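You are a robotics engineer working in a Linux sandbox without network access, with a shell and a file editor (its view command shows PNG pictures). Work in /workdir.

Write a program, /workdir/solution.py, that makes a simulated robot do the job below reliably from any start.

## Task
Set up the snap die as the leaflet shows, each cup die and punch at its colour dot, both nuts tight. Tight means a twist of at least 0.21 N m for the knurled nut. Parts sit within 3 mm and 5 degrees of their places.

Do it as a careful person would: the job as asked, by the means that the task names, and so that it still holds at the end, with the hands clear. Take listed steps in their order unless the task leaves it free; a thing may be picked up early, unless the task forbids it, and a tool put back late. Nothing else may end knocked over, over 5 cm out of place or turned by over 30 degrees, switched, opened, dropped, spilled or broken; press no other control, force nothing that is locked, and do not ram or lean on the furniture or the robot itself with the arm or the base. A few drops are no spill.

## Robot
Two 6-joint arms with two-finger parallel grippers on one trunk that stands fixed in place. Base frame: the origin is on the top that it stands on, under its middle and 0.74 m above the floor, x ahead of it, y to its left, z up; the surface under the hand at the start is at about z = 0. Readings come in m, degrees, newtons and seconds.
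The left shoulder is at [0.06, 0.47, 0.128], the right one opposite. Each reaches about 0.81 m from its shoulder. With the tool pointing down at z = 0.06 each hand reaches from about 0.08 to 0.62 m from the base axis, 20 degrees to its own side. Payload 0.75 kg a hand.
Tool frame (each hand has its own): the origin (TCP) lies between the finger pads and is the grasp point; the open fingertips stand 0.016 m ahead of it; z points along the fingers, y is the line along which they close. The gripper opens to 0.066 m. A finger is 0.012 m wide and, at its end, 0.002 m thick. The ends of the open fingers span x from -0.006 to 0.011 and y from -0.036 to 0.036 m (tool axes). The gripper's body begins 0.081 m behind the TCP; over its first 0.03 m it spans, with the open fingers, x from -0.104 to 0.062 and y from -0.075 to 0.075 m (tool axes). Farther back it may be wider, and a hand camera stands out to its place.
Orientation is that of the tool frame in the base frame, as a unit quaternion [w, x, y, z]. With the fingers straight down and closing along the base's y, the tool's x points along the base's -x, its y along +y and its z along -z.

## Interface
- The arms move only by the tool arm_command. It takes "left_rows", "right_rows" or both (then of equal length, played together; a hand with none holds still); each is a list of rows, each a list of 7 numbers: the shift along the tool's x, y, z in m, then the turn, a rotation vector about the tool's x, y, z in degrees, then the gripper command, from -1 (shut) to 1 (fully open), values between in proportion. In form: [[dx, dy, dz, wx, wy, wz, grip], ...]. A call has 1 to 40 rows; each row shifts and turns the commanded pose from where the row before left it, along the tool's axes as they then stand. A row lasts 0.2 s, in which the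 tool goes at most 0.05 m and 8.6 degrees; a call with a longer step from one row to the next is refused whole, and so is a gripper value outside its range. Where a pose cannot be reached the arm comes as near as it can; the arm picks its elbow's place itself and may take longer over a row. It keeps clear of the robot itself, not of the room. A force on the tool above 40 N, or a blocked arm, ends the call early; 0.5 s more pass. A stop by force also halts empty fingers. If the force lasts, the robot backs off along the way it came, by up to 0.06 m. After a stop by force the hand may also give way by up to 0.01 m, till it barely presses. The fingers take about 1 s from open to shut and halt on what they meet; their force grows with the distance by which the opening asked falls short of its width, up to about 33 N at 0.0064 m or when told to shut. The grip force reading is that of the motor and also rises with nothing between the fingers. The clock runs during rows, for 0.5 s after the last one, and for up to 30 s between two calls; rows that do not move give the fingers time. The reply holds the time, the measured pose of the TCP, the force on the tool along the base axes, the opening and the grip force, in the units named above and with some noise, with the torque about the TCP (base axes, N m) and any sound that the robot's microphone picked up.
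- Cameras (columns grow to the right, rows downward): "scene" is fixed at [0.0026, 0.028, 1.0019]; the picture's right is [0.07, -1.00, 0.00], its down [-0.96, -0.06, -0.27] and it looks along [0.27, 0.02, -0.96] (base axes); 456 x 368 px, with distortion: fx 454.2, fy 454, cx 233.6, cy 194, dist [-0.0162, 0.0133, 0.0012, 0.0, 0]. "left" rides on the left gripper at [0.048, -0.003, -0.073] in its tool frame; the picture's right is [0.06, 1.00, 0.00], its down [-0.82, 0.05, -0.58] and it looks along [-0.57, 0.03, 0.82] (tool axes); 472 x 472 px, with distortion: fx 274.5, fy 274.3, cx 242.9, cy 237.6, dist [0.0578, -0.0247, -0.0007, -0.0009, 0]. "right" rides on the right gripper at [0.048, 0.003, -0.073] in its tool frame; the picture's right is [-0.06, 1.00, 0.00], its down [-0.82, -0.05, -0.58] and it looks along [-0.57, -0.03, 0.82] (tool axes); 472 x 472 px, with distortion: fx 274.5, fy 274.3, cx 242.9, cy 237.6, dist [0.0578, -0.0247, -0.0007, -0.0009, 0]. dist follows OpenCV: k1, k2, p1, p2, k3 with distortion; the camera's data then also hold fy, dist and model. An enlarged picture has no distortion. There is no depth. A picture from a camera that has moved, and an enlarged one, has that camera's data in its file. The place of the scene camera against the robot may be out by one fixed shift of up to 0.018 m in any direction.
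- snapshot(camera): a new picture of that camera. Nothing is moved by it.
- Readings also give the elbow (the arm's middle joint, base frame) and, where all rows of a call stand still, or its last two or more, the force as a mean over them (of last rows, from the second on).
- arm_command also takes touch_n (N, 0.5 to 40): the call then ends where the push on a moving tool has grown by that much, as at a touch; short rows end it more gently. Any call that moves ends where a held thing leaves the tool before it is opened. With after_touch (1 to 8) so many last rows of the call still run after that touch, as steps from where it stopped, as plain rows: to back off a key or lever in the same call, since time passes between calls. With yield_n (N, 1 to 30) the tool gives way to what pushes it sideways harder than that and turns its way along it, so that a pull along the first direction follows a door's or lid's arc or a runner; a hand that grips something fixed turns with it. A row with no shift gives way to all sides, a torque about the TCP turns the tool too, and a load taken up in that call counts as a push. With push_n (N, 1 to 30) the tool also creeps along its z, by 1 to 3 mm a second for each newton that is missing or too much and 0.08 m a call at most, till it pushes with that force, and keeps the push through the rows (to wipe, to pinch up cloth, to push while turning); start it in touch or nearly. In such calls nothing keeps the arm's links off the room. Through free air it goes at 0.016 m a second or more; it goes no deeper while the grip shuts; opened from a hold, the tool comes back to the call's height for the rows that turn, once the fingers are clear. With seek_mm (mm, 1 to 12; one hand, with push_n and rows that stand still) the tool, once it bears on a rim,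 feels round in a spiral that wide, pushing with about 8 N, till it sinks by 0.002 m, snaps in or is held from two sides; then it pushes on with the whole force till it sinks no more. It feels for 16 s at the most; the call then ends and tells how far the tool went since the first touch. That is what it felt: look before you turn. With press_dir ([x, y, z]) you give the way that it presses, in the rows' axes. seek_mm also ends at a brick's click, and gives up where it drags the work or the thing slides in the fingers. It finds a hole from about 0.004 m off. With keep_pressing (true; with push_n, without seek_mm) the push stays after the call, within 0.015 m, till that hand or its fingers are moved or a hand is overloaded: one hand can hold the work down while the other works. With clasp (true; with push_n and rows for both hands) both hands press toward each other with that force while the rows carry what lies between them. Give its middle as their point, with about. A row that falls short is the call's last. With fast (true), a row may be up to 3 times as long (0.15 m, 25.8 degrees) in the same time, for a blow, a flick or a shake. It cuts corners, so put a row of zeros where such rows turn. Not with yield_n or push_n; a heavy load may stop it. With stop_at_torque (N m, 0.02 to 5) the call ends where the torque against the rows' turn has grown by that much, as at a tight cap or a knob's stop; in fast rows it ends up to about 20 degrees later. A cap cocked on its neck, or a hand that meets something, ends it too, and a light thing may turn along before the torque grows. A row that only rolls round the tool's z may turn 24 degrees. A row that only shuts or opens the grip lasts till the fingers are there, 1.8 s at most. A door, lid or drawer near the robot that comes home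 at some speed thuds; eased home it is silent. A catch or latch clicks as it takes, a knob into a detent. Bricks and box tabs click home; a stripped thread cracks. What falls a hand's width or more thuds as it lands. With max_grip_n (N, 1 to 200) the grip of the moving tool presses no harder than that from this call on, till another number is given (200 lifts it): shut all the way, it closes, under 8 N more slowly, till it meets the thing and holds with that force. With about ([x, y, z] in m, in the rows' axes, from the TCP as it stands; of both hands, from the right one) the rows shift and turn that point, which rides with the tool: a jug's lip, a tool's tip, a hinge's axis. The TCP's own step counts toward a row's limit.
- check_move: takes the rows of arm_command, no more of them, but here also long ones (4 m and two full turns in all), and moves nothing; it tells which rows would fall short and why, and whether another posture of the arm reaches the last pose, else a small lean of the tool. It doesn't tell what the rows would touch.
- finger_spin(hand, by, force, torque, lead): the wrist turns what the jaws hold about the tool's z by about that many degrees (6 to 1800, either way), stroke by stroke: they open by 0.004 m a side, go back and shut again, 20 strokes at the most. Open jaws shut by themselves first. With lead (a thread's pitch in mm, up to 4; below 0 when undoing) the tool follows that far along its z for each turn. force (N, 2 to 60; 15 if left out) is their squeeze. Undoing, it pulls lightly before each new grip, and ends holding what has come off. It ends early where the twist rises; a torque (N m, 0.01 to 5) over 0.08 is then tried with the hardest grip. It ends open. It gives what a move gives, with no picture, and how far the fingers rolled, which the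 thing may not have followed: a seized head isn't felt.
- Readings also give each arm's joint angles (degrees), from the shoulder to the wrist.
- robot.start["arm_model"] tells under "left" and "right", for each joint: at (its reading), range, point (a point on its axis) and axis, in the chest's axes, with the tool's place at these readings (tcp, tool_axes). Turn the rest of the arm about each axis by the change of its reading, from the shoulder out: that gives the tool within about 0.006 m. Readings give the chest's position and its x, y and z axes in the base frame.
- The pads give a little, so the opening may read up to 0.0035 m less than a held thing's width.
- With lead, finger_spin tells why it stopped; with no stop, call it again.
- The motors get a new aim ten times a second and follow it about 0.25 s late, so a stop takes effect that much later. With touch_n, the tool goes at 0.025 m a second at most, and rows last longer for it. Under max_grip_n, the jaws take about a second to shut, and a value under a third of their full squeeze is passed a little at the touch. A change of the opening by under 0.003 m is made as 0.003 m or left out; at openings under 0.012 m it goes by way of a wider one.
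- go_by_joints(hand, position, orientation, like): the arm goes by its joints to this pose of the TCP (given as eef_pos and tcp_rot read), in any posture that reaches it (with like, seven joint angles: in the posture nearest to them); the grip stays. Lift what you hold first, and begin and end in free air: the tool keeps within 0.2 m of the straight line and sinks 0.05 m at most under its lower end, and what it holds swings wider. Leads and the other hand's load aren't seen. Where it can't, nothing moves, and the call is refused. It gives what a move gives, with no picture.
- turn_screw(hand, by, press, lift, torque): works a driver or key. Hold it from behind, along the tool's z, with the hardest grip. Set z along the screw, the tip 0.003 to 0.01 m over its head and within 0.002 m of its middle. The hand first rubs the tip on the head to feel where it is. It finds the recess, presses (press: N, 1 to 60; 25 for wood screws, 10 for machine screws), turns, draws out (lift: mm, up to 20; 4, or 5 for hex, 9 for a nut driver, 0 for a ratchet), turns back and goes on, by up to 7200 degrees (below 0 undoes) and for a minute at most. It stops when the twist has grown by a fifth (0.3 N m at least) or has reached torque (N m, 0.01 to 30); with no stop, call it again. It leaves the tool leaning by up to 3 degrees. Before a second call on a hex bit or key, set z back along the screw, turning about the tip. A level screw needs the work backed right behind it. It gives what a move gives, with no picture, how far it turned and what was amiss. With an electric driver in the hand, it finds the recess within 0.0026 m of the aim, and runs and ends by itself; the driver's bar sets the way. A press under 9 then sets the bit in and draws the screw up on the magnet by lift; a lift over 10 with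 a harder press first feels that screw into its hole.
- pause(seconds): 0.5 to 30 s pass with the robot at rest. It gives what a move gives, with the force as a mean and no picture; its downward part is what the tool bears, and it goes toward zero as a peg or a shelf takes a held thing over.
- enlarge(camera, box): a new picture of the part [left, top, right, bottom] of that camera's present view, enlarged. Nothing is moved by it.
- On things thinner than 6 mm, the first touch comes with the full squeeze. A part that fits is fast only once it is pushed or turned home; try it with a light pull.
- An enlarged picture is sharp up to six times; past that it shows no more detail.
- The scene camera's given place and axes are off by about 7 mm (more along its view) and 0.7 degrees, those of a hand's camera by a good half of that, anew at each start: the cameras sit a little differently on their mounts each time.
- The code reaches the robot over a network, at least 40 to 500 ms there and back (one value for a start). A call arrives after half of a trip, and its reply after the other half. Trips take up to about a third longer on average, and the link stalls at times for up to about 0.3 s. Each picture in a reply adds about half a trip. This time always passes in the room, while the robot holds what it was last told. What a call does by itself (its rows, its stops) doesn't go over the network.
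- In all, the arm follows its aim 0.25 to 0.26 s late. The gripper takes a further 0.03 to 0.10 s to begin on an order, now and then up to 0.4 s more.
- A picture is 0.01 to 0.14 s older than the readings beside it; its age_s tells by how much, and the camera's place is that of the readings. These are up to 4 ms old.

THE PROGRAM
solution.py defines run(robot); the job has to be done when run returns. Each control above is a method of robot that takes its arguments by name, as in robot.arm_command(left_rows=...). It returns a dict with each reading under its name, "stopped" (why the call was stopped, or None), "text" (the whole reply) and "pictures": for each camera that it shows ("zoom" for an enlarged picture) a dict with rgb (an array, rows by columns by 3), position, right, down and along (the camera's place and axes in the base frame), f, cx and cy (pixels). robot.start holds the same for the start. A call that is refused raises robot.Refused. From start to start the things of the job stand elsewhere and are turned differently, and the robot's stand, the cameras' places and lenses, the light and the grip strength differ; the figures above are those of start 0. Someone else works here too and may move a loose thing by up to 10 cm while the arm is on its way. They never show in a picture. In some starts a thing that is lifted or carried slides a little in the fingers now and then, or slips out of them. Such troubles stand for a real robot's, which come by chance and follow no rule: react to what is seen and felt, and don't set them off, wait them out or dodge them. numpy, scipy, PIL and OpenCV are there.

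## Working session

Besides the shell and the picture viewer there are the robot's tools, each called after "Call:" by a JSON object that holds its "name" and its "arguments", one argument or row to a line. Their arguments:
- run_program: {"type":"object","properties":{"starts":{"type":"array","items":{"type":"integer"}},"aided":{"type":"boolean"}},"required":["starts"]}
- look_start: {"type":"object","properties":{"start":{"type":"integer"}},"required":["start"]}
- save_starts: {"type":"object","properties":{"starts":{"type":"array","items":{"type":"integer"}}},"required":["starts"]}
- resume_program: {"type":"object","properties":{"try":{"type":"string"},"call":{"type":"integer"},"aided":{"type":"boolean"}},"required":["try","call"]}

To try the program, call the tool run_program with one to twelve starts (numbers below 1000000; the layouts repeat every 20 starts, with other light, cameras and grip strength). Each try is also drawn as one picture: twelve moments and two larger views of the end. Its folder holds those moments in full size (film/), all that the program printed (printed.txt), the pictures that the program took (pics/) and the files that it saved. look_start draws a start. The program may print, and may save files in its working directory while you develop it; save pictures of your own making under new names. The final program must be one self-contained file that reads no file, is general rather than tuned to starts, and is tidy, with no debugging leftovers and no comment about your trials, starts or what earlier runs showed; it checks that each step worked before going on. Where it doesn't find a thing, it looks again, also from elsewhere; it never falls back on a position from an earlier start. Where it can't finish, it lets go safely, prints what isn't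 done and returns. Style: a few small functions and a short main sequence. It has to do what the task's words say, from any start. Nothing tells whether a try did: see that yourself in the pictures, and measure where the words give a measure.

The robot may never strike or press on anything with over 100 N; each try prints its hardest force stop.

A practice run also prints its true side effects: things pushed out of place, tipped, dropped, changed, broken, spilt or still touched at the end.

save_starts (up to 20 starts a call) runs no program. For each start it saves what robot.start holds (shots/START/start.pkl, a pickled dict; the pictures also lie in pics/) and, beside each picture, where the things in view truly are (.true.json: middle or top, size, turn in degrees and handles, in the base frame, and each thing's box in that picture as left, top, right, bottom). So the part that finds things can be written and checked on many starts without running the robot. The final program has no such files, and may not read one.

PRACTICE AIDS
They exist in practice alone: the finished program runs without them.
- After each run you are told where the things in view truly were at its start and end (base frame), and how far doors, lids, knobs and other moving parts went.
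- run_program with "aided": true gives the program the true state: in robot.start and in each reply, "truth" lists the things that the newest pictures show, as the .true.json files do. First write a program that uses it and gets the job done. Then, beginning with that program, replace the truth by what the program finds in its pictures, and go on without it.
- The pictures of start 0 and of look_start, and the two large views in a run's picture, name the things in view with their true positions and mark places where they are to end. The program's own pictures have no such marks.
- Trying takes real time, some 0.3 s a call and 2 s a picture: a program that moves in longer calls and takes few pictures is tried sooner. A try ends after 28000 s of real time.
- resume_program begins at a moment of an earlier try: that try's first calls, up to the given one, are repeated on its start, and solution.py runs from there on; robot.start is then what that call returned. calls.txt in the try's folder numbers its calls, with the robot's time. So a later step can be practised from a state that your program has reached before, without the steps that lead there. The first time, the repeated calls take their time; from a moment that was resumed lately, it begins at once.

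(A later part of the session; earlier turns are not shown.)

```bash
cd /workdir && cat src/h_job.py
```

```text
# ---------------------------------------------------------------- handling a part

# How far back, up and round from a hold the hand goes for a close look.
CLOSE_LOOKS = [(35, 45, 0), (35, 55, 50), (35, 55, -50), (35, 90, 0), (0, 45, 0), (0, 90, 40)]
NUT_GRIP_HEIGHT = 22
# Twists as the wrist reads them, with about 0.05 N m of its own friction: what will do, and what is aimed at.
TIGHT_ENOUGH, FULLY_TIGHT = .29, .36


def close_views(bench, arm, tool, jaws):
    """Views from behind and above the hold at tool, one after the other; first those neither flat nor from overhead."""
    lean = -np.degrees(np.arcsin(tool[2, 0]))
    bases = [tool] if -10 < lean < 20 else [tool @ turn(y=lean - np.clip(lean, 0, 15)), tool]
    for base, (back, up, swing) in product(bases, CLOSE_LOOKS):
        pose = moved(base, np.r_[back * base[:2, 0], up, 0, 0, 0])
        pose = shift(*tool[:3, 3]) @ turn(z=swing) @ shift(*-tool[:3, 3]) @ pose
        if arm.strain(pose) < np.inf and bench.clearance([shift(z=z) @ pose for z in (0, 25, 50)], jaws) > 6:
            bench.go(arm, pose, jaws)
            yield arm.view_of(arm.picture())


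def inspect(bench, arm, part, tool):
    """Takes a close look at the part; if it isn't there, sees whether it lies nearby."""
    views = []
    for view in close_views(bench, arm, tool, FULL_OPENING):
        views.append(bench.covered(view, part))
        kept = track(view, part, 10)
        others = [other for other in sightings([view], part, part.middle(), 45) if bench.has_room(part, other.pose)]
        found = max([kept._replace(score=kept.score + .06)] + others, key=lambda sighting: sighting.score)
        note("inspect", found.score, kept.score, truth_error(bench, part, settled(view, part, found.pose))); shot(view, part, found.pose, "inspect")  #D
        if found.score > .55:
            part.pose = settled(view, part, found.pose)
            return
        if len(views) == 3 or len(views) == 2 and found.score < .25:
            break
    bench.mistakes.append((part.name, part.middle()))
    part.pose = None
    bench.find(views, .45)
    raise Trouble("it is not where it was")


def pick_up(bench, arm, part, hold):
    part.bad_holds.append(hold.tool)
    bench.go(arm, shift(z=24) @ hold.tool, hold.jaws)
    view = bench.covered(arm.view_of(arm.picture()), part)
    found = track(view, part, 8)
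    note("track", found.score, truth_error(bench, part, settled(view, part, found.pose))); shot(view, part, found.pose, "track")  #D
    if found.score > .45:
        part.pose = settled(view, part, found.pose)
    elif found.score < .2:
        raise Trouble("it is not under the hand")
    change = shift(*part.middle() - part.middle(hold.pose)) if part.body.round else part.pose @ inv(hold.pose)
    tool, pose = change @ hold.tool, change @ hold.pose
    arm.reach(shift(z=14) @ tool, (3, 0, 12), 1.2)
    arm.line(shift(z=1) @ tool, 6, touch_n=12)
    note("grasp", gap(arm.pose(), tool))  #D
    if gap(arm.pose(), tool)[2] < -2:
        arm.sink(.5 - gap(arm.pose(), tool)[2], 10, 3)
        note("grasp", gap(arm.pose(), tool))  #D
    if gap(arm.pose(), tool)[2] < -3.5:
        raise Trouble("the fingers met something")
    grasp = inv(arm.pose()) @ pose
    centred = (inv(tool) @ pose @ shift(z=part.grip_level))[:3, :3], apply(grasp, (0, 0, part.grip_level)) * (1, 0, 1)
    arm.set_jaws(0)
    if not arm.fits_jaws(part):
        arm.set_jaws(hold.jaws)
        raise Trouble("the grip missed")
    arm.held, part.pose, part.source, part.bad_holds, part.doubts = part, None, pose, [], 0
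    arm.grasp = arm.first_grasp = pose_of(*centred) @ shift(z=-part.grip_level)
    arm.line(shift(z=30) @ arm.pose(), 10)
    note("lifted", arm.opening, amounts_of(arm.grasp)[:3])  #D
    arm.check_grip()


def measure_grasp(arm, view):
    """Sees how the held part sits between the fingers: as it was taken, slid down, or swung."""
    part, tool = arm.held, arm.pose()
    taken = tool @ arm.first_grasp
    pinch = pose_of(hand_pose((0, 0, 0), np.degrees(np.arctan2(-tool[0, 1], tool[1, 1])))[:3, :3],
                    apply(taken, (0, 0, part.grip_level)))
    was_down = -pinch[:3, :3].T @ taken[:3, :3] @ part.source[2, :3]
    slips = [(0, 0, slide, 0, 0, 0) for slide in range(-6, 17, 3)]
    slips += [(*slide * was_down, 0, 0, 0) for slide in range(-9, 22, 3) if was_down[2] < .9]
    slips += [(0, 0, slide, 0, swing, 0) for swing, slide in product((-24, -16, -8, 8, 16, 24), (-5, 0, 5))
              if part.body.round or abs(swing) < 10]
    doubt, fits = np.array((1, .3, 1.2, .5, 1.2, .5) if part.body.round else (1.5, .3, 2, part.width / 15, 3, .7)), []
    for slip in slips:
        start, swung = pinch @ motion(slip) @ inv(pinch) @ taken, slip[4] != 0
        fit = fit_edges([view], part.solids, start, doubt * np.where(swung, (2, 1, 1, 1, 3, 1), 1), (5, 3, 2, 2), pinch)
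        overlap = match_paint(view, part, fit.pose, 0).overlap if part.body.round else 1
        fits.append(fit._replace(merit=fit.merit * (overlap + .1) ** 2 * (.8 if swung else .9 if any(slip) else 1)))
    fit = max(fits, key=lambda fit: fit.merit)
    note("inhand", fit.share, fit.merit, amounts_of(inv(pinch) @ fit.pose @ inv(taken) @ pinch)); shot(view, part, fit.pose, "inhand")  #D
    keep_case(arm, view)  #D
    if fit.share > .3:
        arm.grasp = inv(tool) @ fit.pose


def held_at(arm, attitude, place):
    """The tool's pose that has the held part at this place, in this attitude."""
    return pose_of(attitude[:3, :3], place) @ inv(arm.grasp)


def foot_level(arm):
    return arm.held.bottom(arm.pose() @ arm.grasp)


def line_up(bench, arm, attitude, place):
    """Brings the held part over a place on the die, by sight."""
    def goal(up=0, back=0):
        return bench.base @ held_at(arm, attitude, place + (-back, 0, up))

    if arm.held.kind == "punch plate":
        arm.travel(goal(20, 55))
        bench.take_bearings(arm, arm.view_of(arm.picture()))
    arm.travel(goal(12))
    for _ in range(4):
        view = arm.view_of(arm.picture())
        measure_grasp(arm, view)
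        bench.take_bearings(arm, view)
        error = gap(arm.pose() @ arm.grasp, goal() @ arm.grasp)
        note("lineup", error, truth_held(bench, arm))  #D
        if norm(error * (1, 1, .25, .5, .5, .7)) < 1.1:
            break
        if error[2] > 4 or norm(error[3:]) > 4:
            arm.approach(goal(10))
        arm.reach(goal(), arm.grasp[:3, 3])
        arm.check_grip()


def lower(arm, level, force):
    """Moves straight down till the held part's foot is at the level or touches something."""
    arm.sink(foot_level(arm) - level, force)
    note("lower", arm.reply["stopped"] is not None, (arm.pose() @ arm.grasp)[:3, 3], np.array(arm.reply[arm.side + "_wrist_force"]))  #D
    arm.check_grip()


def let_go(arm):
    part = arm.held
    part.pose, arm.held = arm.pose() @ arm.grasp, None
    arm.set_jaws(part.width + RELEASE_SPARE)
    arm.line(shift(z=30) @ arm.pose(), 15)


def insert(bench, arm, attitude, seat):
    """Lowers the held part onto its seat; tells whether it went on. Where it meets a rim it looks and tries again,
    later a little to one side."""
    part = arm.held
    for x, y in [(0, 0)] * 3 + [(1, 0), (-1, 0), (0, 1), (0, -1), (1.3, 1.3), (-1.3, -1.3), (-1.3, 1.3), (1.3, -1.3)]:
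        line_up(bench, arm, attitude, np.array([seat[0] + x, seat[1] + y, part.entry_level + 5]))
        lower(arm, bench.base[2, 3] + part.release_level, 8)
        if part.caught_level - 2 < foot_level(arm) < part.entry_level - 4:
            lower(arm, bench.base[2, 3] + part.release_level, 10)
        if foot_level(arm) <= part.caught_level:
            return True
    return False


def set_down(arm, goal):
    arm.travel(shift(z=25) @ goal @ inv(arm.grasp))
    measure_grasp(arm, arm.view_of(arm.picture()))
    arm.reach(shift(z=7) @ goal @ inv(arm.grasp), within=1)
    lower(arm, arm.held.bottom(goal) - 4, 6)
    let_go(arm)


def push_free(bench, part):
    """Pushes a part that the fingers can't get round to a better place."""
    things = bench.things(part)
    pushes = filter(None, (push_from(bench.arms, part, way, things) for way in ways_out(part, things)[:12]))
    for arm, start, end in islice(pushes, 1):
        note("push", arm.side, start[:3, 3], start[2, :3], end[:3, 3] - start[:3, 3])  #D
        bench.go(arm, shift(z=30) @ start, 0)
        arm.reach(shift(z=20) @ start, FINGERTIPS, 1.2)
        if arm.line(start, 6, touch_n=15):
            arm.line(end, 6, touch_n=20)
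            part.pose = shift(*gap(start, arm.pose())[:2] / 2) @ part.pose
        note("pushed", gap(start, arm.pose()), np.array(arm.reply[arm.side + "_wrist_force"]), truth_error(bench, part, part.pose))  #D
        arm.line(shift(*gap(end, start)[:2] / 5, 30) @ arm.pose(), 15)


def sits_at(part, pose, place, across, up):
    """Whether the part at pose is that near to its place, either way round, and no higher than by up."""
    ends = np.outer((1, -1), (0, 0, 6) if part.body.round else (0, .7 * part.body.half[1], 0)) + part.body.middle
    seen, meant = apply(pose, ends), apply(place, ends)
    errors = [seen - meant] + [seen - meant[::-1]] * (part.kind not in ("cup die", "punch", "nut"))
    return any(norm(error[:, :2], axis=1).max() < across and -up - 3 < error[:, 2].min() <= error[:, 2].max() < up
               for error in errors)


def is_seated(bench, arm, part, seat):
    """Looks whether the part sits at its seat, all the way down. If not, its pose is what was seen of it."""
    above = pose_of(arm.pose()[:3, :3], apply(bench.base, seat + (0, 0, part.grip_level + 12)))
    # A spring's coils make its height hard to see, and polished brass may be lost in the glare.
    leeway, votes = (8 if part.kind == "spring" else 3) + part.doubts, .5 * (part.kind == "nut")
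    part.pose = None
    for view in islice(close_views(bench, arm, above, arm.jaws), 4):
        bench.take_bearings(arm, copy.deepcopy(view))
        bench.covered(view, part)
        place = bench.base @ shift(*seat)
        fit = max((fit_edges([view], part.solids, shift(z=up) @ place, (.4, .4, 3, .7, .7, .7)) for up in (0, 4, 8, 14)),
                  key=lambda fit: fit.merit - .2 * norm(fit.pose[:3, 3] - place[:3, 3]))
        found = rate([view], part, fit)
        note("seated", fit.share, found.score, gap(place, fit.pose), truth_error(bench, part, place)); shot(view, part, fit.pose, "seated")  #D
        if found.score + fit.share > .8:
            part.pose, votes = fit.pose, votes + (1 if sits_at(part, fit.pose, place, 2.5, leeway) else -1)
        elif part.kind == "cup die":
            found = cocked(view, part, place @ shift(z=part.entry_level - part.seat_level))
            if found.score > .6 and slant(found.pose) > 10:
                part.pose, votes = found.pose, votes - 1
        if not -1.5 < votes < 1:
            break
    part.doubts += votes <= 0
    return votes > 0


def grip_nut(arm, nut, over, wrist, aside=0):
    """Turns the open hand to this wrist angle and takes a fresh grip on the nut. The jaws centre the hand on it,
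    which corrects over, the pose above its post."""
    arm.set_jaws(nut.width + PICK_SPARE)
    arm.roll(wrist - arm.angles[5])
    goal = over @ turn(z=arm.angles[5] - arm.angles_for(over)[5]) @ shift(x=-aside)
    arm.reach(goal, within=1.1, in_height=2)
    arm.relax()
    arm.set_jaws(0)
    note("  grip", gap(arm.pose(), goal)[:3], arm.opening, arm.reply[arm.side + "_gripper_force"], arm.twist, nut_truth(arm))  #D
    if not arm.fits_jaws(nut):
        raise Trouble("the grip missed it on its post")
    over[:2, 3] += .6 * goal[:2, 1] * apply(inv(goal), arm.pose()[:3, 3])[1]


def runs_freely(arm, nut, over):
    """Gives the nut one long stroke; tells whether it went all the way without the twist rising."""
    grip_nut(arm, nut, over, -150)
    free = arm.roll(300, stop_at_torque=.12)
    note("stroke", arm.angles[5] + 150, free, gap(arm.pose(), over)[:3], arm.opening, arm.twist, nut_truth(arm))  #D
    return free


def twist_nut(arm, nut, over, wrist):
    """Twists the nut a few degrees at a time; returns the highest twist."""
    grip_nut(arm, nut, over, wrist, aside=2)
    twists = [0]
    while len(twists) < 14 and max(twists) < FULLY_TIGHT and not TIGHT_ENOUGH < max(twists) > twists[-1] + .06:
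        arm.roll(3)
        twists.append(arm.twist)
    note("twist", np.array(twists) * 100, gap(arm.pose(), over)[:3], nut_truth(arm))  #D
    return max(twists)


@contextmanager
def hand_over(bench, nut, seat):
    """Has an open hand round the nut on its post, and clear of it afterwards; gives the arm and that pose."""
    def pose_for(arm):
        pose = bench.base @ hand_pose(np.add(seat, (0, 0, NUT_GRIP_HEIGHT)), 0)
        return pose @ turn(z=-arm.angles_for(pose)[5])

    arm = min(bench.arms, key=lambda arm: arm.strain(pose_for(arm)))
    bench.go(arm, shift(z=25) @ pose_for(arm), nut.width + PICK_SPARE)
    bench.take_bearings(arm, arm.view_of(arm.picture()))
    arm.reach(pose_for(arm), within=1.1, in_height=2)
    try:
        yield arm, pose_for(arm)
    finally:
        arm.set_jaws(nut.width + PICK_SPARE)
        arm.line(shift(z=30) @ arm.pose(), 15)


def tighten(bench, nut, seat):
    """Runs the nut down and twists it till it is fully tight, or tight enough in two grips; returns the arm."""
    proofs = 0
    with hand_over(bench, nut, seat) as (arm, over):
        for count in range(15):
            if proofs or not runs_freely(arm, nut, over):
                twist = twist_nut(arm, nut, over, (-60, 20)[count % 2])
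                proofs += (twist > TIGHT_ENOUGH) + (twist >= FULLY_TIGHT)
            if proofs >= 2:
                return arm
    raise Trouble("it did not get tight")


def unscrew(bench, nut, seat):
    """Undoes the nut till it lies loose on its post, and sees that it has risen."""
    with hand_over(bench, nut, seat) as (arm, over):
        for _ in range(10):
            grip_nut(arm, nut, over, 150)
            arm.roll(-300)
            note("undo", arm.angles[5], gap(arm.pose(), over)[:3], arm.opening, arm.twist, nut_truth(arm))  #D
    nut.doubts = 0
    if is_seated(bench, arm, nut, seat) or nut.pose is None:
        nut.pose = bench.base @ shift(*seat)
        raise Trouble("it did not come loose")


def carry(bench, part, move, seat=None):
    """Makes the move; returns the arm if that has put the part on its seat."""
    arm = move.arm
    if not arm:
        push_free(bench, part)
        raise Trouble("the fingers could not get at it")
    note("move", arm.side, move.to_seat, move.cost, move.pick.tool[:3, 3], move.pick.tool[2, :3], move.place.tool[:3, 3], move.place.tool[2, :3])  #D
    goal = pose_of((move.place.tool @ inv(move.pick.tool) @ move.pick.pose)[:3, :3], move.place.pose[:3, 3])
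    pick_up(bench, arm, part, move.pick)
    if not move.to_seat:
        return set_down(arm, goal)
    if not insert(bench, arm, inv(bench.base) @ goal, seat):
        raise Trouble("it did not go in")
    let_go(arm)
    return arm


def look_before(bench, part, move):
    """Inspects the part with the arm that is to make the move; returns that arm."""
    arm = move.arm or bench.arms[int(part.middle()[1] < 0)]
    inspect(bench, arm, part, move.pick.tool if move.arm else hand_pose(part.middle() + (0, 0, 20), -60 * arm.sign))
    return arm


def put_on(bench, part, seat):
    """Looks at the part and does the next thing that it needs; tells whether it sits right now."""
    place = bench.base @ shift(*seat)
    arm = look_before(bench, part, plan(bench.arms, part, place, bench.things(part)))
    if not sits_at(part, part.pose, place, 3.5, 12 if part.kind == "nut" else 2.5):
        arm = carry(bench, part, plan(bench.arms, part, place, bench.things(part)), seat)
    if arm and part.kind == "nut":
        arm = tighten(bench, part, seat)
    if arm and not is_seated(bench, arm, part, seat):
        raise Trouble("it does not sit right")
    return arm is not None


def take_off(bench, part, seat):
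    """Looks at the part and, if it is on the die, puts it aside; tells whether it is off."""
    look_before(bench, part, plan_aside(bench.arms, part, bench.things(part)))
    if BOLSTER[0].distance(part.middle() * (1, 1, 0) + (0, 0, BOLSTER_TOP)) > 10:
        return True
    if part.kind == "nut" and sits_at(part, part.pose, bench.base @ shift(*seat), 3.5, 12):
        unscrew(bench, part, seat)
    carry(bench, part, plan_aside(bench.arms, part, bench.things(part)))
    return True


def free_hands(bench, place):
    """After a trouble: puts what a hand still holds back where it came from, and notes where a part was lost.
    One that was lost right over its place is first looked for there."""
    for arm, tries in product(bench.arms, range(4)):
        part = arm.held
        if part and not arm.fits_jaws(part):
            part.last_place, arm.held = arm.pose()[:3, 3], None
            part.pose = place if norm(gap(arm.pose(), place)[:2]) < 20 else None
        elif part and tries < 3:
            with suppress(Trouble):
                set_down(arm, part.source)
        elif part:
            arm.sink(foot_level(arm), 12)
            let_go(arm)


def persist(step, bench, part, seat):
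    """Repeats the step till it tells that it is done, finding the part again where a trouble has lost it."""
    for _ in range(12):
        if part.pose is None:
            bench.search(part)
        try:
            part.last_place = part.middle()
            note("==", step.__name__, part.name, part.last_place)  #D
            if step(bench, part, seat):
                return
        except Trouble as trouble:
            print(f"{part.name}: {trouble}")
            note("TROUBLE", trouble)  #D
            free_hands(bench, bench.base @ shift(*seat))
    raise Trouble(f"the {part.name} could not be moved as needed")


def stages(bench):
    """The leaflet's steps in their order, each a part with its seat: those under the plate, then the rest."""
    def steps(kind, x, ys=None):
        parts = sorted((part for part in bench.loose if part.kind == kind),
                       key=lambda part: 0 if part.pose is None else -part.pose[1, 3])
        return [(part, np.array([x, y, part.seat_level], float))
                for part, y in zip(parts, ys or [bench.dots[part.colour] for part in parts])]

    return (steps("cup die", DIE_X) + steps("edge guide", PIN_X, [0]) + steps("spring", DIE_X, POST_YS),
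            steps("punch plate", DIE_X, [0]) + steps("punch", DIE_X) + steps("nut", DIE_X, POST_YS))


def build(bench, steps):
    """Fits the parts in order, looks the die over and puts back those that have come out."""
    for _ in range(3):
        for part, seat in steps:
            if part.kind == DEV.get("stop"): raise Trouble("dev stop")  #D
            if part not in bench.fitted:
                persist(put_on, bench, part, seat)
                bench.loose.remove(part)
                bench.fitted[part] = seat
        bench.check_die()
        if all(part in bench.fitted for part, _ in steps):
            return
    raise Trouble("a part does not stay in its place")


def strip(bench, steps):
    """Takes these parts off the die again, the last one first."""
    for part, seat in steps[::-1]:
        part.pose = bench.base @ shift(*bench.fitted.pop(part))
        bench.loose.append(part)
        persist(take_off, bench, part, seat)


def set_up(bench, under, over):
    """Builds the die. If a part under the plate has been jolted out meanwhile, what lies over it comes off again."""
    for again in (True, True, False):
        build(bench, under)
        build(bench, over)
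        if not (bench.loose and again):
            return
        strip(bench, over)


def run(robot):
    try: return run_(watch(robot))  #D
    except Exception: note("CRASH", traceback.format_exc()); print("CRASH", traceback.format_exc()[-300:]); return  #D
    finally: finish()  #D
def run_(robot):  #D
    bench = Bench(robot)
    DEV["bench"] = bench  #D
    try:
        if "state" in DEV: return go_on(robot)  #D
        bench.survey()
        set_up(bench, *stages(bench))
    except Trouble as trouble:
        print(f"Stopped: {trouble}.")
    for arm in bench.arms:
        bench.park(arm)
    print(f"Not in place: {', '.join(part.name for part in bench.loose)}." if bench.loose else "The snap die is set up.")
```

```bash
cd /workdir && cat src/g_bench.py src/f_plan.py
```

```text
# ---------------------------------------------------------------- looking at the bench

# Places (x, y, z, heading, lean) of the left hand; the right hand takes their mirror images.
PARKING = (-90, 370, 200, -30, 0)
BOLSTER_LOOKS = [(-45, 130, 200, -55, 0), (50, 90, 160, -130, 0), (-10, 70, 150, -80, 10), (10, 70, 150, -10, -10)]
SURVEY_LOOKS = [(-140, 100, 210, 0, -15), (-140, 220, 170, -100, -15), (60, 300, 170, -60, -15),
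                (-40, 260, 170, 0, -10), (-100, 300, 170, 20, -15), (-40, 320, 170, -130, 0)]
FURTHER_LOOKS = [(-150, 300, 190, 0, 0), (-170, 330, 170, -100, 0), (80, 220, 170, -150, 0), (60, 140, 170, -20, 0),
                 (-120, 120, 170, -140, 0), (-190, 200, 190, -40, 0)]
# Each round of a search: where to look from, the least overlap that will do, the favour for the missing part.
SEARCH_ROUNDS = [(SURVEY_LOOKS + BOLSTER_LOOKS[:2], .45, 1.15), (FURTHER_LOOKS + BOLSTER_LOOKS[2:], .33, 1.3), ([], .1, 1.5)]
DIE_LOOK = (-125, 70, 165, -15, 0)
COLOURS = ("red", "yellow", "green")


class Bench:
    """What is known of the scene: the die as far as it is built, its pose, the loose parts and the arms."""

    def __init__(self, robot):
        self.arms = [Arm(robot, side) for side in ("left", "right")]
        self.base, self.parked, self.dots, self.fitted, self.mistakes = np.eye(4), set(), {}, {}, []
        self.loose = ([Part("punch plate", "dark"), Part("edge guide", "yellow")]
                      + [Part("spring", "blue") for _ in POST_YS] + [Part("punch", colour) for colour in COLOURS]
                      + [Part("nut", "yellow") for _ in POST_YS] + [Part("cup die", colour) for colour in COLOURS])

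    @property
    def die(self):
        return BOLSTER + [solid.shifted(seat) for part, seat in self.fitted.items() for solid in part.solids]

    def loose_things(self, but=None):
        return [(part.solids, part.pose) for part in self.loose if part is not but and part.pose is not None]

    def things(self, but=None):
        return SURROUNDINGS + [(HOLDERS, np.eye(4)), (self.die, self.base)] + self.loose_things(but)

    def has_room(self, part, pose):
        """Whether no other part is known to be where this one would be."""
        others = self.loose_things(part) + [(other.solids, self.base @ shift(*seat)) for other, seat in self.fitted.items()]
        return distances(others, part.middle(pose)[None])[0] > 5.5

    def trust(self, part, pose):
        """Less than 1 where a closer look has shown before that such a part is not there."""
        return .6 ** sum(name == part.name and norm(place - part.middle(pose)) < 15 for name, place in self.mistakes)

    def covered(self, view, but=None):
        for solids, pose in self.things(but):
            view.cover(solids, pose)
        return view

    def clearance(self, poses, jaws):
        points, room = hand_points(jaws)
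        return (distances(self.things(), np.array([apply(pose, points) for pose in poses])) - room).min()

    def go(self, arm, goal, jaws):
        """Moves the empty hand: straight if that is short and clear, else over everything."""
        self.make_way_for(arm)
        path = between(arm.pose(), goal, 10, 5)
        if len(path) < 12 and self.clearance(path, max(jaws, arm.jaws)) > 2 and max(map(arm.strain, path)) < np.inf:
            arm.jaws = jaws
            arm.approach(goal)
        else:
            arm.travel(goal, jaws)

    def visit(self, arm, goal):
        """Goes to a pose high above everything; tells whether the hand got there."""
        for _ in range(2):
            try:
                arm.travel(goal, FULL_OPENING)
                return True
            except Trouble as trouble:
                print(f"{arm.side} arm: {trouble}")
        return False

    def park(self, arm):
        if arm not in self.parked and self.visit(arm, mirrored(arm, PARKING)):
            self.parked.add(arm)

    def make_way_for(self, arm):
        self.park(self.arms[arm.side == "left"])
        self.parked.discard(arm)

    def picture_from(self, arm, goal):
        self.make_way_for(arm)
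        self.visit(arm, goal)
        return arm.picture()

    def learn_from(self, arm, picture, search=False):
        """Improves the arm's calibration if the picture shows enough of the die."""
        view = arm.view_of(picture)
        fits = [fit_edges([view], self.die, np.eye(4), np.repeat((5, 1.5), 3))] + ([search_bolster(view)] if search else [])
        fit = max(fits, key=lambda fit: fit.merit)
        note("learn", arm.side, fit.share, fit.merit, amounts_of(fit.pose), quiet=True)  #D
        if fit.share > .45 and fit.merit > 40:
            arm.calibration.learn(picture["reading"], inv(fit.pose) @ view.camera @ inv(arm.mount), fit.information)

    def calibrate(self, arm):
        """Looks at the bolster from several sides; returns the pictures."""
        pictures = []
        for spot in BOLSTER_LOOKS + FURTHER_LOOKS[3:]:
            if len(arm.calibration.sightings) < len(BOLSTER_LOOKS):
                pictures.append(self.picture_from(arm, mirrored(arm, spot)))
                self.learn_from(arm, pictures[-1], search=True)
        if len(arm.calibration.sightings) < 3:
            raise Trouble("the bolster was not found")
        arm.mount = fit_fingers(pictures, arm.mount, arm.opening)
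        arm.calibration.sightings.clear()
        for picture in pictures:
            self.learn_from(arm, picture, search=True)
        grey = np.array(list(product((10, 15, 35), (-60, -20, 0, 20, 60), [BOLSTER_TOP])), float)
        shades = np.vstack([sample(view.rgb, view.pixels(grey)[None])[0][view.shows(grey)]
                            for view in map(arm.view_of, pictures)])
        arm.white = np.median(shades / shades.mean(1, keepdims=True), 0)
        return pictures

    def take_bearings(self, arm, view):
        """Refits the die's pose, for it is loose and may creep; tells whether the view shows enough of it."""
        for solids, pose in self.loose_things() + ([(arm.held.solids, arm.pose() @ arm.grasp)] if arm.held else []):
            view.cover(solids, pose)
        starts = [np.eye(4), shift(x=3), shift(x=-3), shift(y=3), shift(y=-3), turn(z=3), turn(z=-3)]
        level = shift(z=-self.base[2, 3]) @ self.base
        fit = max((fit_edges([view], self.die, level @ start, (2, 2, 1, .05, .05, 1)) for start in starts),
                  key=lambda fit: fit.merit - 2 * norm(amounts_of(inv(self.base) @ fit.pose)))
        note("die", fit.share, fit.merit, amounts_of(fit.pose)); shot(view, self.die, fit.pose, "die")  #D
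        if fit.share > .4 and fit.merit > 15:
            self.base = shift(*fit.pose[:3, 3]) @ turn(z=amounts_of(fit.pose)[5])
        return fit.share > .4 and fit.merit > 15

    def read_dots(self, views):
        """Gives each colour the hole whose dot shows it."""
        votes = {colour: sum(view.paint_at(colour, view.pixels(DOTS)[None])[0] * view.shows(DOTS)
                             for view in views) for colour in COLOURS}
        order = max(permutations(range(3)), key=lambda order: sum(votes[c][i] for c, i in zip(COLOURS, order)))
        self.dots = {colour: DIE_YS[index] for colour, index in zip(COLOURS, order)}

    def find(self, views, least=.33, favour=()):
        """Gives poses to the missing parts that the views show, the surest first; favour weighs some names up."""
        missing = [part for part in self.loose if part.pose is None]
        views = [self.covered(view) for view in views]
        kinds = {part.name: part for part in missing}
        found = [(score * self.trust(part, pose) * dict(favour).get(name, 1), pose, name)
                 for name, part in kinds.items() for score, _, pose in sightings(views, part)]
        for score, pose, name in sorted(found, key=lambda entry: -entry[0]):
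            part = next((part for part in missing if part.name == name and part.pose is None), None)
            if part and score > max(least, .33) and self.has_room(part, pose) and overlap_in(views, part, pose) > least:
                part.pose = pose
                for view in views:
                    view.cover(part.solids, pose, 2, 30)
                note("find", name, score, truth_error(self, part, pose), quiet=True)  #D

    def survey(self):
        """Calibrates both arms, reads the colour dots and finds the parts."""
        pictures = []
        for arm in self.arms:
            taken = self.calibrate(arm)
            for spot in SURVEY_LOOKS:
                taken.append(self.picture_from(arm, mirrored(arm, spot)))
                self.learn_from(arm, taken[-1])
            pictures += [(arm, picture) for picture in taken]
        views = [arm.view_of(picture) for arm, picture in pictures]
        self.read_dots(views)
        self.find(views)

    def check_die(self):
        """Looks at the die with both hands; a small part that has left its place counts as loose again."""
        views = []
        for arm in sorted(self.arms, key=lambda arm: arm in self.parked):
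            views.append(arm.view_of(self.picture_from(arm, mirrored(arm, DIE_LOOK))))
            self.take_bearings(arm, copy.deepcopy(views[-1]))
        captive = {"punch plate", "nut"} | {"spring" for part in self.fitted if part.kind == "punch plate"}
        for part, seat in [entry for entry in self.fitted.items() if entry[0].kind not in captive]:
            del self.fitted[part]
            pose = self.base @ shift(*seat)
            matches = [match_paint(self.covered(copy.deepcopy(view)), part, pose, 3) for view in views]
            note("check", part.name, *[np.array([m.overlap, m.shown]) * 100 for m in matches], truth_error(self, part, pose))  #D
            overlap = max((match.overlap for match in matches if match.shown > .35), default=1)
            if overlap < .5 - .15 * part.doubts:
                part.pose, part.doubts = pose, part.doubts + 1
                self.loose.append(part)
            else:
                self.fitted[part] = seat

    def look_near(self, arm, place):
        """Views of the place from up to three sides."""
        poses = [shift(*place[:2], 170) @ turn(z=heading) @ shift(x=-back) @ hand_pose((0, 0, 0), 0, -10)
                 for heading, back in product((0, -70, 70, 140, -140), (10, 60))]
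        poses = [pose for pose in poses if arm.strain(pose) < 1.5 and self.clearance([pose], FULL_OPENING) > 8]
        return [arm.view_of(self.picture_from(arm, pose)) for pose in sorted(poses, key=arm.strain)[:6:2]]

    def search(self, part):
        """Looks for a missing part around its last place, then all over. It may have been taken for another
        of its colour, so these are all sorted out anew, with growing favour for the missing one."""
        arms, pictures = sorted(self.arms, key=lambda arm: arm in self.parked), []
        if part.last_place is not None:
            for arm in sorted(arms, key=lambda arm: -arm.sign * part.last_place[1]):
                if part.pose is None:
                    self.find(self.look_near(arm, part.last_place), .45)
        for spots, least, favour in SEARCH_ROUNDS:
            if part.pose is None:
                pictures += [(arm, self.picture_from(arm, mirrored(arm, spot))) for arm, spot in product(arms, spots)]
                for other in self.loose:
                    other.pose = None if other.colour == part.colour else other.pose
                self.find([arm.view_of(picture) for arm, picture in pictures], least, {part.name: favour})
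        if part.pose is None:
            raise Trouble(f"the {part.name} was not found")


def mirrored(arm, spot):
    x, y, z, heading, lean = spot
    return hand_pose((x, y * arm.sign, z), heading * arm.sign, lean)


# ---------------------------------------------------------------- choosing grips

PICK_SPARE, RELEASE_SPARE, LEAST_SPARE, PUSH = 14, 10, 7, 35
Hold = namedtuple("Hold", "cost tool pose jaws")
Move = namedtuple("Move", "cost arm pick place to_seat")


def grips_on(part):
    """Tool poses in the part's frame, each under a name; grips of one name sit alike in the hand."""
    pinch, pitches = shift(x=-3, z=-12), np.arange(-180, 180, 7.5)
    if part.body.round:
        sides = [(0, turn(z=spin)) for spin in range(0, 360, 10)]
    else:
        rolls = {"edge guide": (0, 90), "punch plate": (0, 15, -15)}[part.kind]
        sides = [((roll, spin), turn(y=roll) @ turn(z=spin)) for roll in rolls for spin in (90, -90)]
    return ([(name, pitch) for name, _ in sides for pitch in pitches],
            np.array([shift(z=part.grip_level) @ side @ turn(y=180 - pitch) @ pinch
                      for _, side in sides for pitch in pitches]))


def holds_at(arm, part, pose, things, rise, spares):
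    """The best hold under each grip's name for this arm on the part at pose. The hand has to reach it and the
    rise above it, and to be clear of the things on its way down, with the jaws wider than the part by a spare."""
    names, grips = grips_on(part)
    facing, options, holds = arm.reading[:3, 1], [], {}
    for name, tool in zip(names, pose @ grips):
        if tool[2, 2] < (-.62 if tool[2, 3] < 50 else -.35) and abs(tool[2, 1]) < .45:
            tool = shift(z=min(3, 5 * abs(tool[2, 0]))) @ tool
            cost = max(arm.strain(tool), arm.strain(shift(z=rise) @ tool))
            cost += 5 * (1 + tool[2, 2]) + 4 * tool[2, 1] ** 2 + 3 * max(0, tool[2, 0]) + .05 * (1 - tool[:3, 1] @ facing)
            cost += 1.5 * sum(norm(gap(tool, bad)) < 25 for bad in part.bad_holds)
            options += [(cost + 2 * rank, name, tool, spare) for rank, spare in enumerate(spares)]
    hands = {spare: hand_points(part.width + spare) for spare in spares}
    for cost, name, tool, spare in sorted(options, key=lambda option: option[0]):
        if cost < (holds[name].cost if name in holds else np.inf):
            points, room = hands[spare]
            cloud = apply(tool, points) + np.outer((0, 14, 30, 55, 85), (0, 0, 1))[:, None]
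            if (cloud[0, :, 2] - room - floor_under(cloud[0])).min() > 0:
                clear = (distances(things, cloud) - room).min()
                cost += 3 * ramp(clear, 7, -3) ** 2 + 3 * (clear < 0)
                if clear > -3 and cost < (holds[name].cost if name in holds else np.inf):
                    holds[name] = Hold(cost, tool, pose, part.width + spare)
    return holds


def best_holds(tables):
    """Joins tables of holds, keeping the best under each name."""
    return dict(sorted((entry for table in tables for entry in table.items()), key=lambda entry: -entry[1].cost))


def seat_holds(arm, part, seat, things):
    ways = [np.eye(4)] if part.body.round else [np.eye(4), turn(z=180)]
    if part.kind in ("spring", "edge guide"):
        ways += [part.tilted(way, y=180) for way in ways]
    rise = part.entry_level - part.seat_level + 15
    released = shift(z=5 if part.release_level > part.seat_level else 3) @ seat
    holds = best_holds(holds_at(arm, part, released @ way, things, rise, [RELEASE_SPARE]) for way in ways)

    def clumsiness(tool):
        """A hand that leans far, or an elbow that is nearly straight, can't be steered finely."""
        return 4 * ramp(180 - slant(tool), 25, 45) + 5 * ramp(arm.angles_for(shift(z=rise) @ tool)[2], 48, 40)

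    return {(side, pitch): hold._replace(cost=hold.cost + clumsiness(hold.tool))
            for (side, pitch), hold in holds.items() if not (part.kind == "punch plate" and side[0])}


def resting_places(part, things, sides=(-120, 0, 120)):
    """Free places on the board to put the part down on, in each of the ways that could help."""
    headings = [turn(z=yaw) for yaw in range(0, 360, 45)]
    if part.body.round:
        lying = [heading @ turn(y=83 if part.kind == "punch" else 90) for heading in headings]
        attitudes = [np.eye(4)] + (lying if slant(part.pose) > 45 else [])
    elif 45 < slant(part.pose) < 135:
        attitudes = [yaw @ way for yaw in headings for way in (turn(x=90), turn(x=-90), turn(y=90), turn(y=-90), np.eye(4))]
    else:
        upper = turn(y=180 * (slant(part.pose) > 90))
        attitudes = [yaw @ turn(y=roll) @ upper for yaw in headings
                     for roll in (0, 15, -15)[:3 if abs(part.pose[2, 0]) > .14 else 1]]
    for attitude, side in product(attitudes, sides):
        poses = [shift(x, y, BOARD_TOP - part.bottom(attitude)) @ shift(*-part.middle(attitude)[:2])
                 @ attitude for x in (-100, -80, -60, 75) for y in range(side - 45, side + 46, 15)]
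        clear = distances(things, np.array([apply(pose, part.points) for pose in poses])).min(1)
        merit = np.minimum(clear, 38) - [abs(pose[1, 3] - side) * .1 + abs(pose[0, 3] + 85) * .03 for pose in poses]
        if clear[merit.argmax()] > 14:
            yield poses[merit.argmax()]


def best_move(moves):
    return min(moves, key=lambda move: move.cost, default=Move(np.inf, None, None, None, False))


def cheapest(starts, ends, extra, to_seat):
    """The cheapest move of one arm with one grip from a table of holds to another."""
    return best_move(Move(hold.cost + ends[arm][name].cost + extra, arm, hold, ends[arm][name], to_seat)
                     for arm in starts for name, hold in starts[arm].items() if name in ends[arm])


def pick_holds(arms, part, pose, things, *spares):
    return {arm: holds_at(arm, part, pose, things, 35, (PICK_SPARE, *spares)) for arm in arms}


def plan(arms, part, seat, things):
    """The next move toward the seat: straight there, or by way of a place where the part can be taken anew."""
    here = pick_holds(arms, part, part.pose, things, LEAST_SPARE)
    seats = {arm: seat_holds(arm, part, seat, things) for arm in arms}
    moves = [cheapest(here, seats, 0, True)]
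    if moves[0].cost > 2.5:
        stops = [pick_holds(arms, part, pose, things) for pose in resting_places(part, things)]
        onward = [cheapest(stop, seats, 0, True).cost for stop in stops]
        onward = [min([cost] + [cheapest(stop, other, 2.5 + rest, False).cost for other, rest in zip(stops, onward)])
                  for stop, cost in zip(stops, onward)]
        moves += [cheapest(here, stop, 2.5 + rest, False) for stop, rest in zip(stops, onward)]
    return best_move(moves)


def plan_aside(arms, part, things):
    """The easiest move to a free place; small parts go to the sides and leave the middle to the plate."""
    here = pick_holds(arms, part, part.pose, things, LEAST_SPARE)
    places = resting_places(part, things, (-200, 200) if part.body.round else (-60, 0, 60))
    return best_move(cheapest(here, pick_holds(arms, part, pose, things), 0, False) for pose in places)


def ways_out(part, things):
    """Level shifts of the part; first those that give it more room and bring it to where the hands work well."""
    points = apply(part.pose, part.points)
    things = things + [([BOARD], np.eye(4))] * int(part.bottom(part.pose) < BOARD_TOP / 2)

    def merit(way):
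        room = [distances(things, points + share * way).min() for share in (0, .3, .6, 1)]
        end = part.middle() + way
        return min(room[-1], 25) + 3 * min(0, min(room) - min(room[0], 4)) - .1 * norm((end[0] + 60, abs(end[1]) - 130))

    return sorted((apply(turn(z=heading), (PUSH, 0, 0)) for heading in range(0, 360, 15)), key=merit, reverse=True)


def push_from(arms, part, way, things):
    """An arm and the two poses between which its shut fingers can push the part that way, if there are any."""
    outline, (points, room), options = apply(part.pose, part.points), hand_points(0), []
    things, ahead = things + [([BOARD], np.eye(4))], way / norm(way)
    rear = outline[outline @ ahead < (outline @ ahead).min() + 9].mean(0)
    rear[2] = part.bottom(part.pose) + 5
    for arm, heading, lean, back, aside in product(arms, range(0, 360, 30), (0, 25), (16, 30), (0, 8, -8)):
        start = hand_pose(rear - back * ahead + np.cross(ahead, (0, 0, aside)), heading, lean) @ shift(*-FINGERTIPS)
        path = [shift(*step) @ start for step in ((0, 0, 30), (0, 0, 0), way / 2, way + (back - 10) * ahead)]
        strain = max(map(arm.strain, path))
        if strain < np.inf:
            clouds = np.array([apply(pose, points) for pose in path])
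            clear = min((distances(things, clouds) - room).min(), distances([(part.solids, part.pose)], clouds[:2]).min())
            cost = strain + lean / 25 + back / 30 + abs(aside) / 5 + 3 * ramp(clear, 5, 0)
            options += [(cost, arm, path[1], path[3])] * int(clear > 0)
    return min(options, key=lambda option: option[0])[1:] if options else None
```

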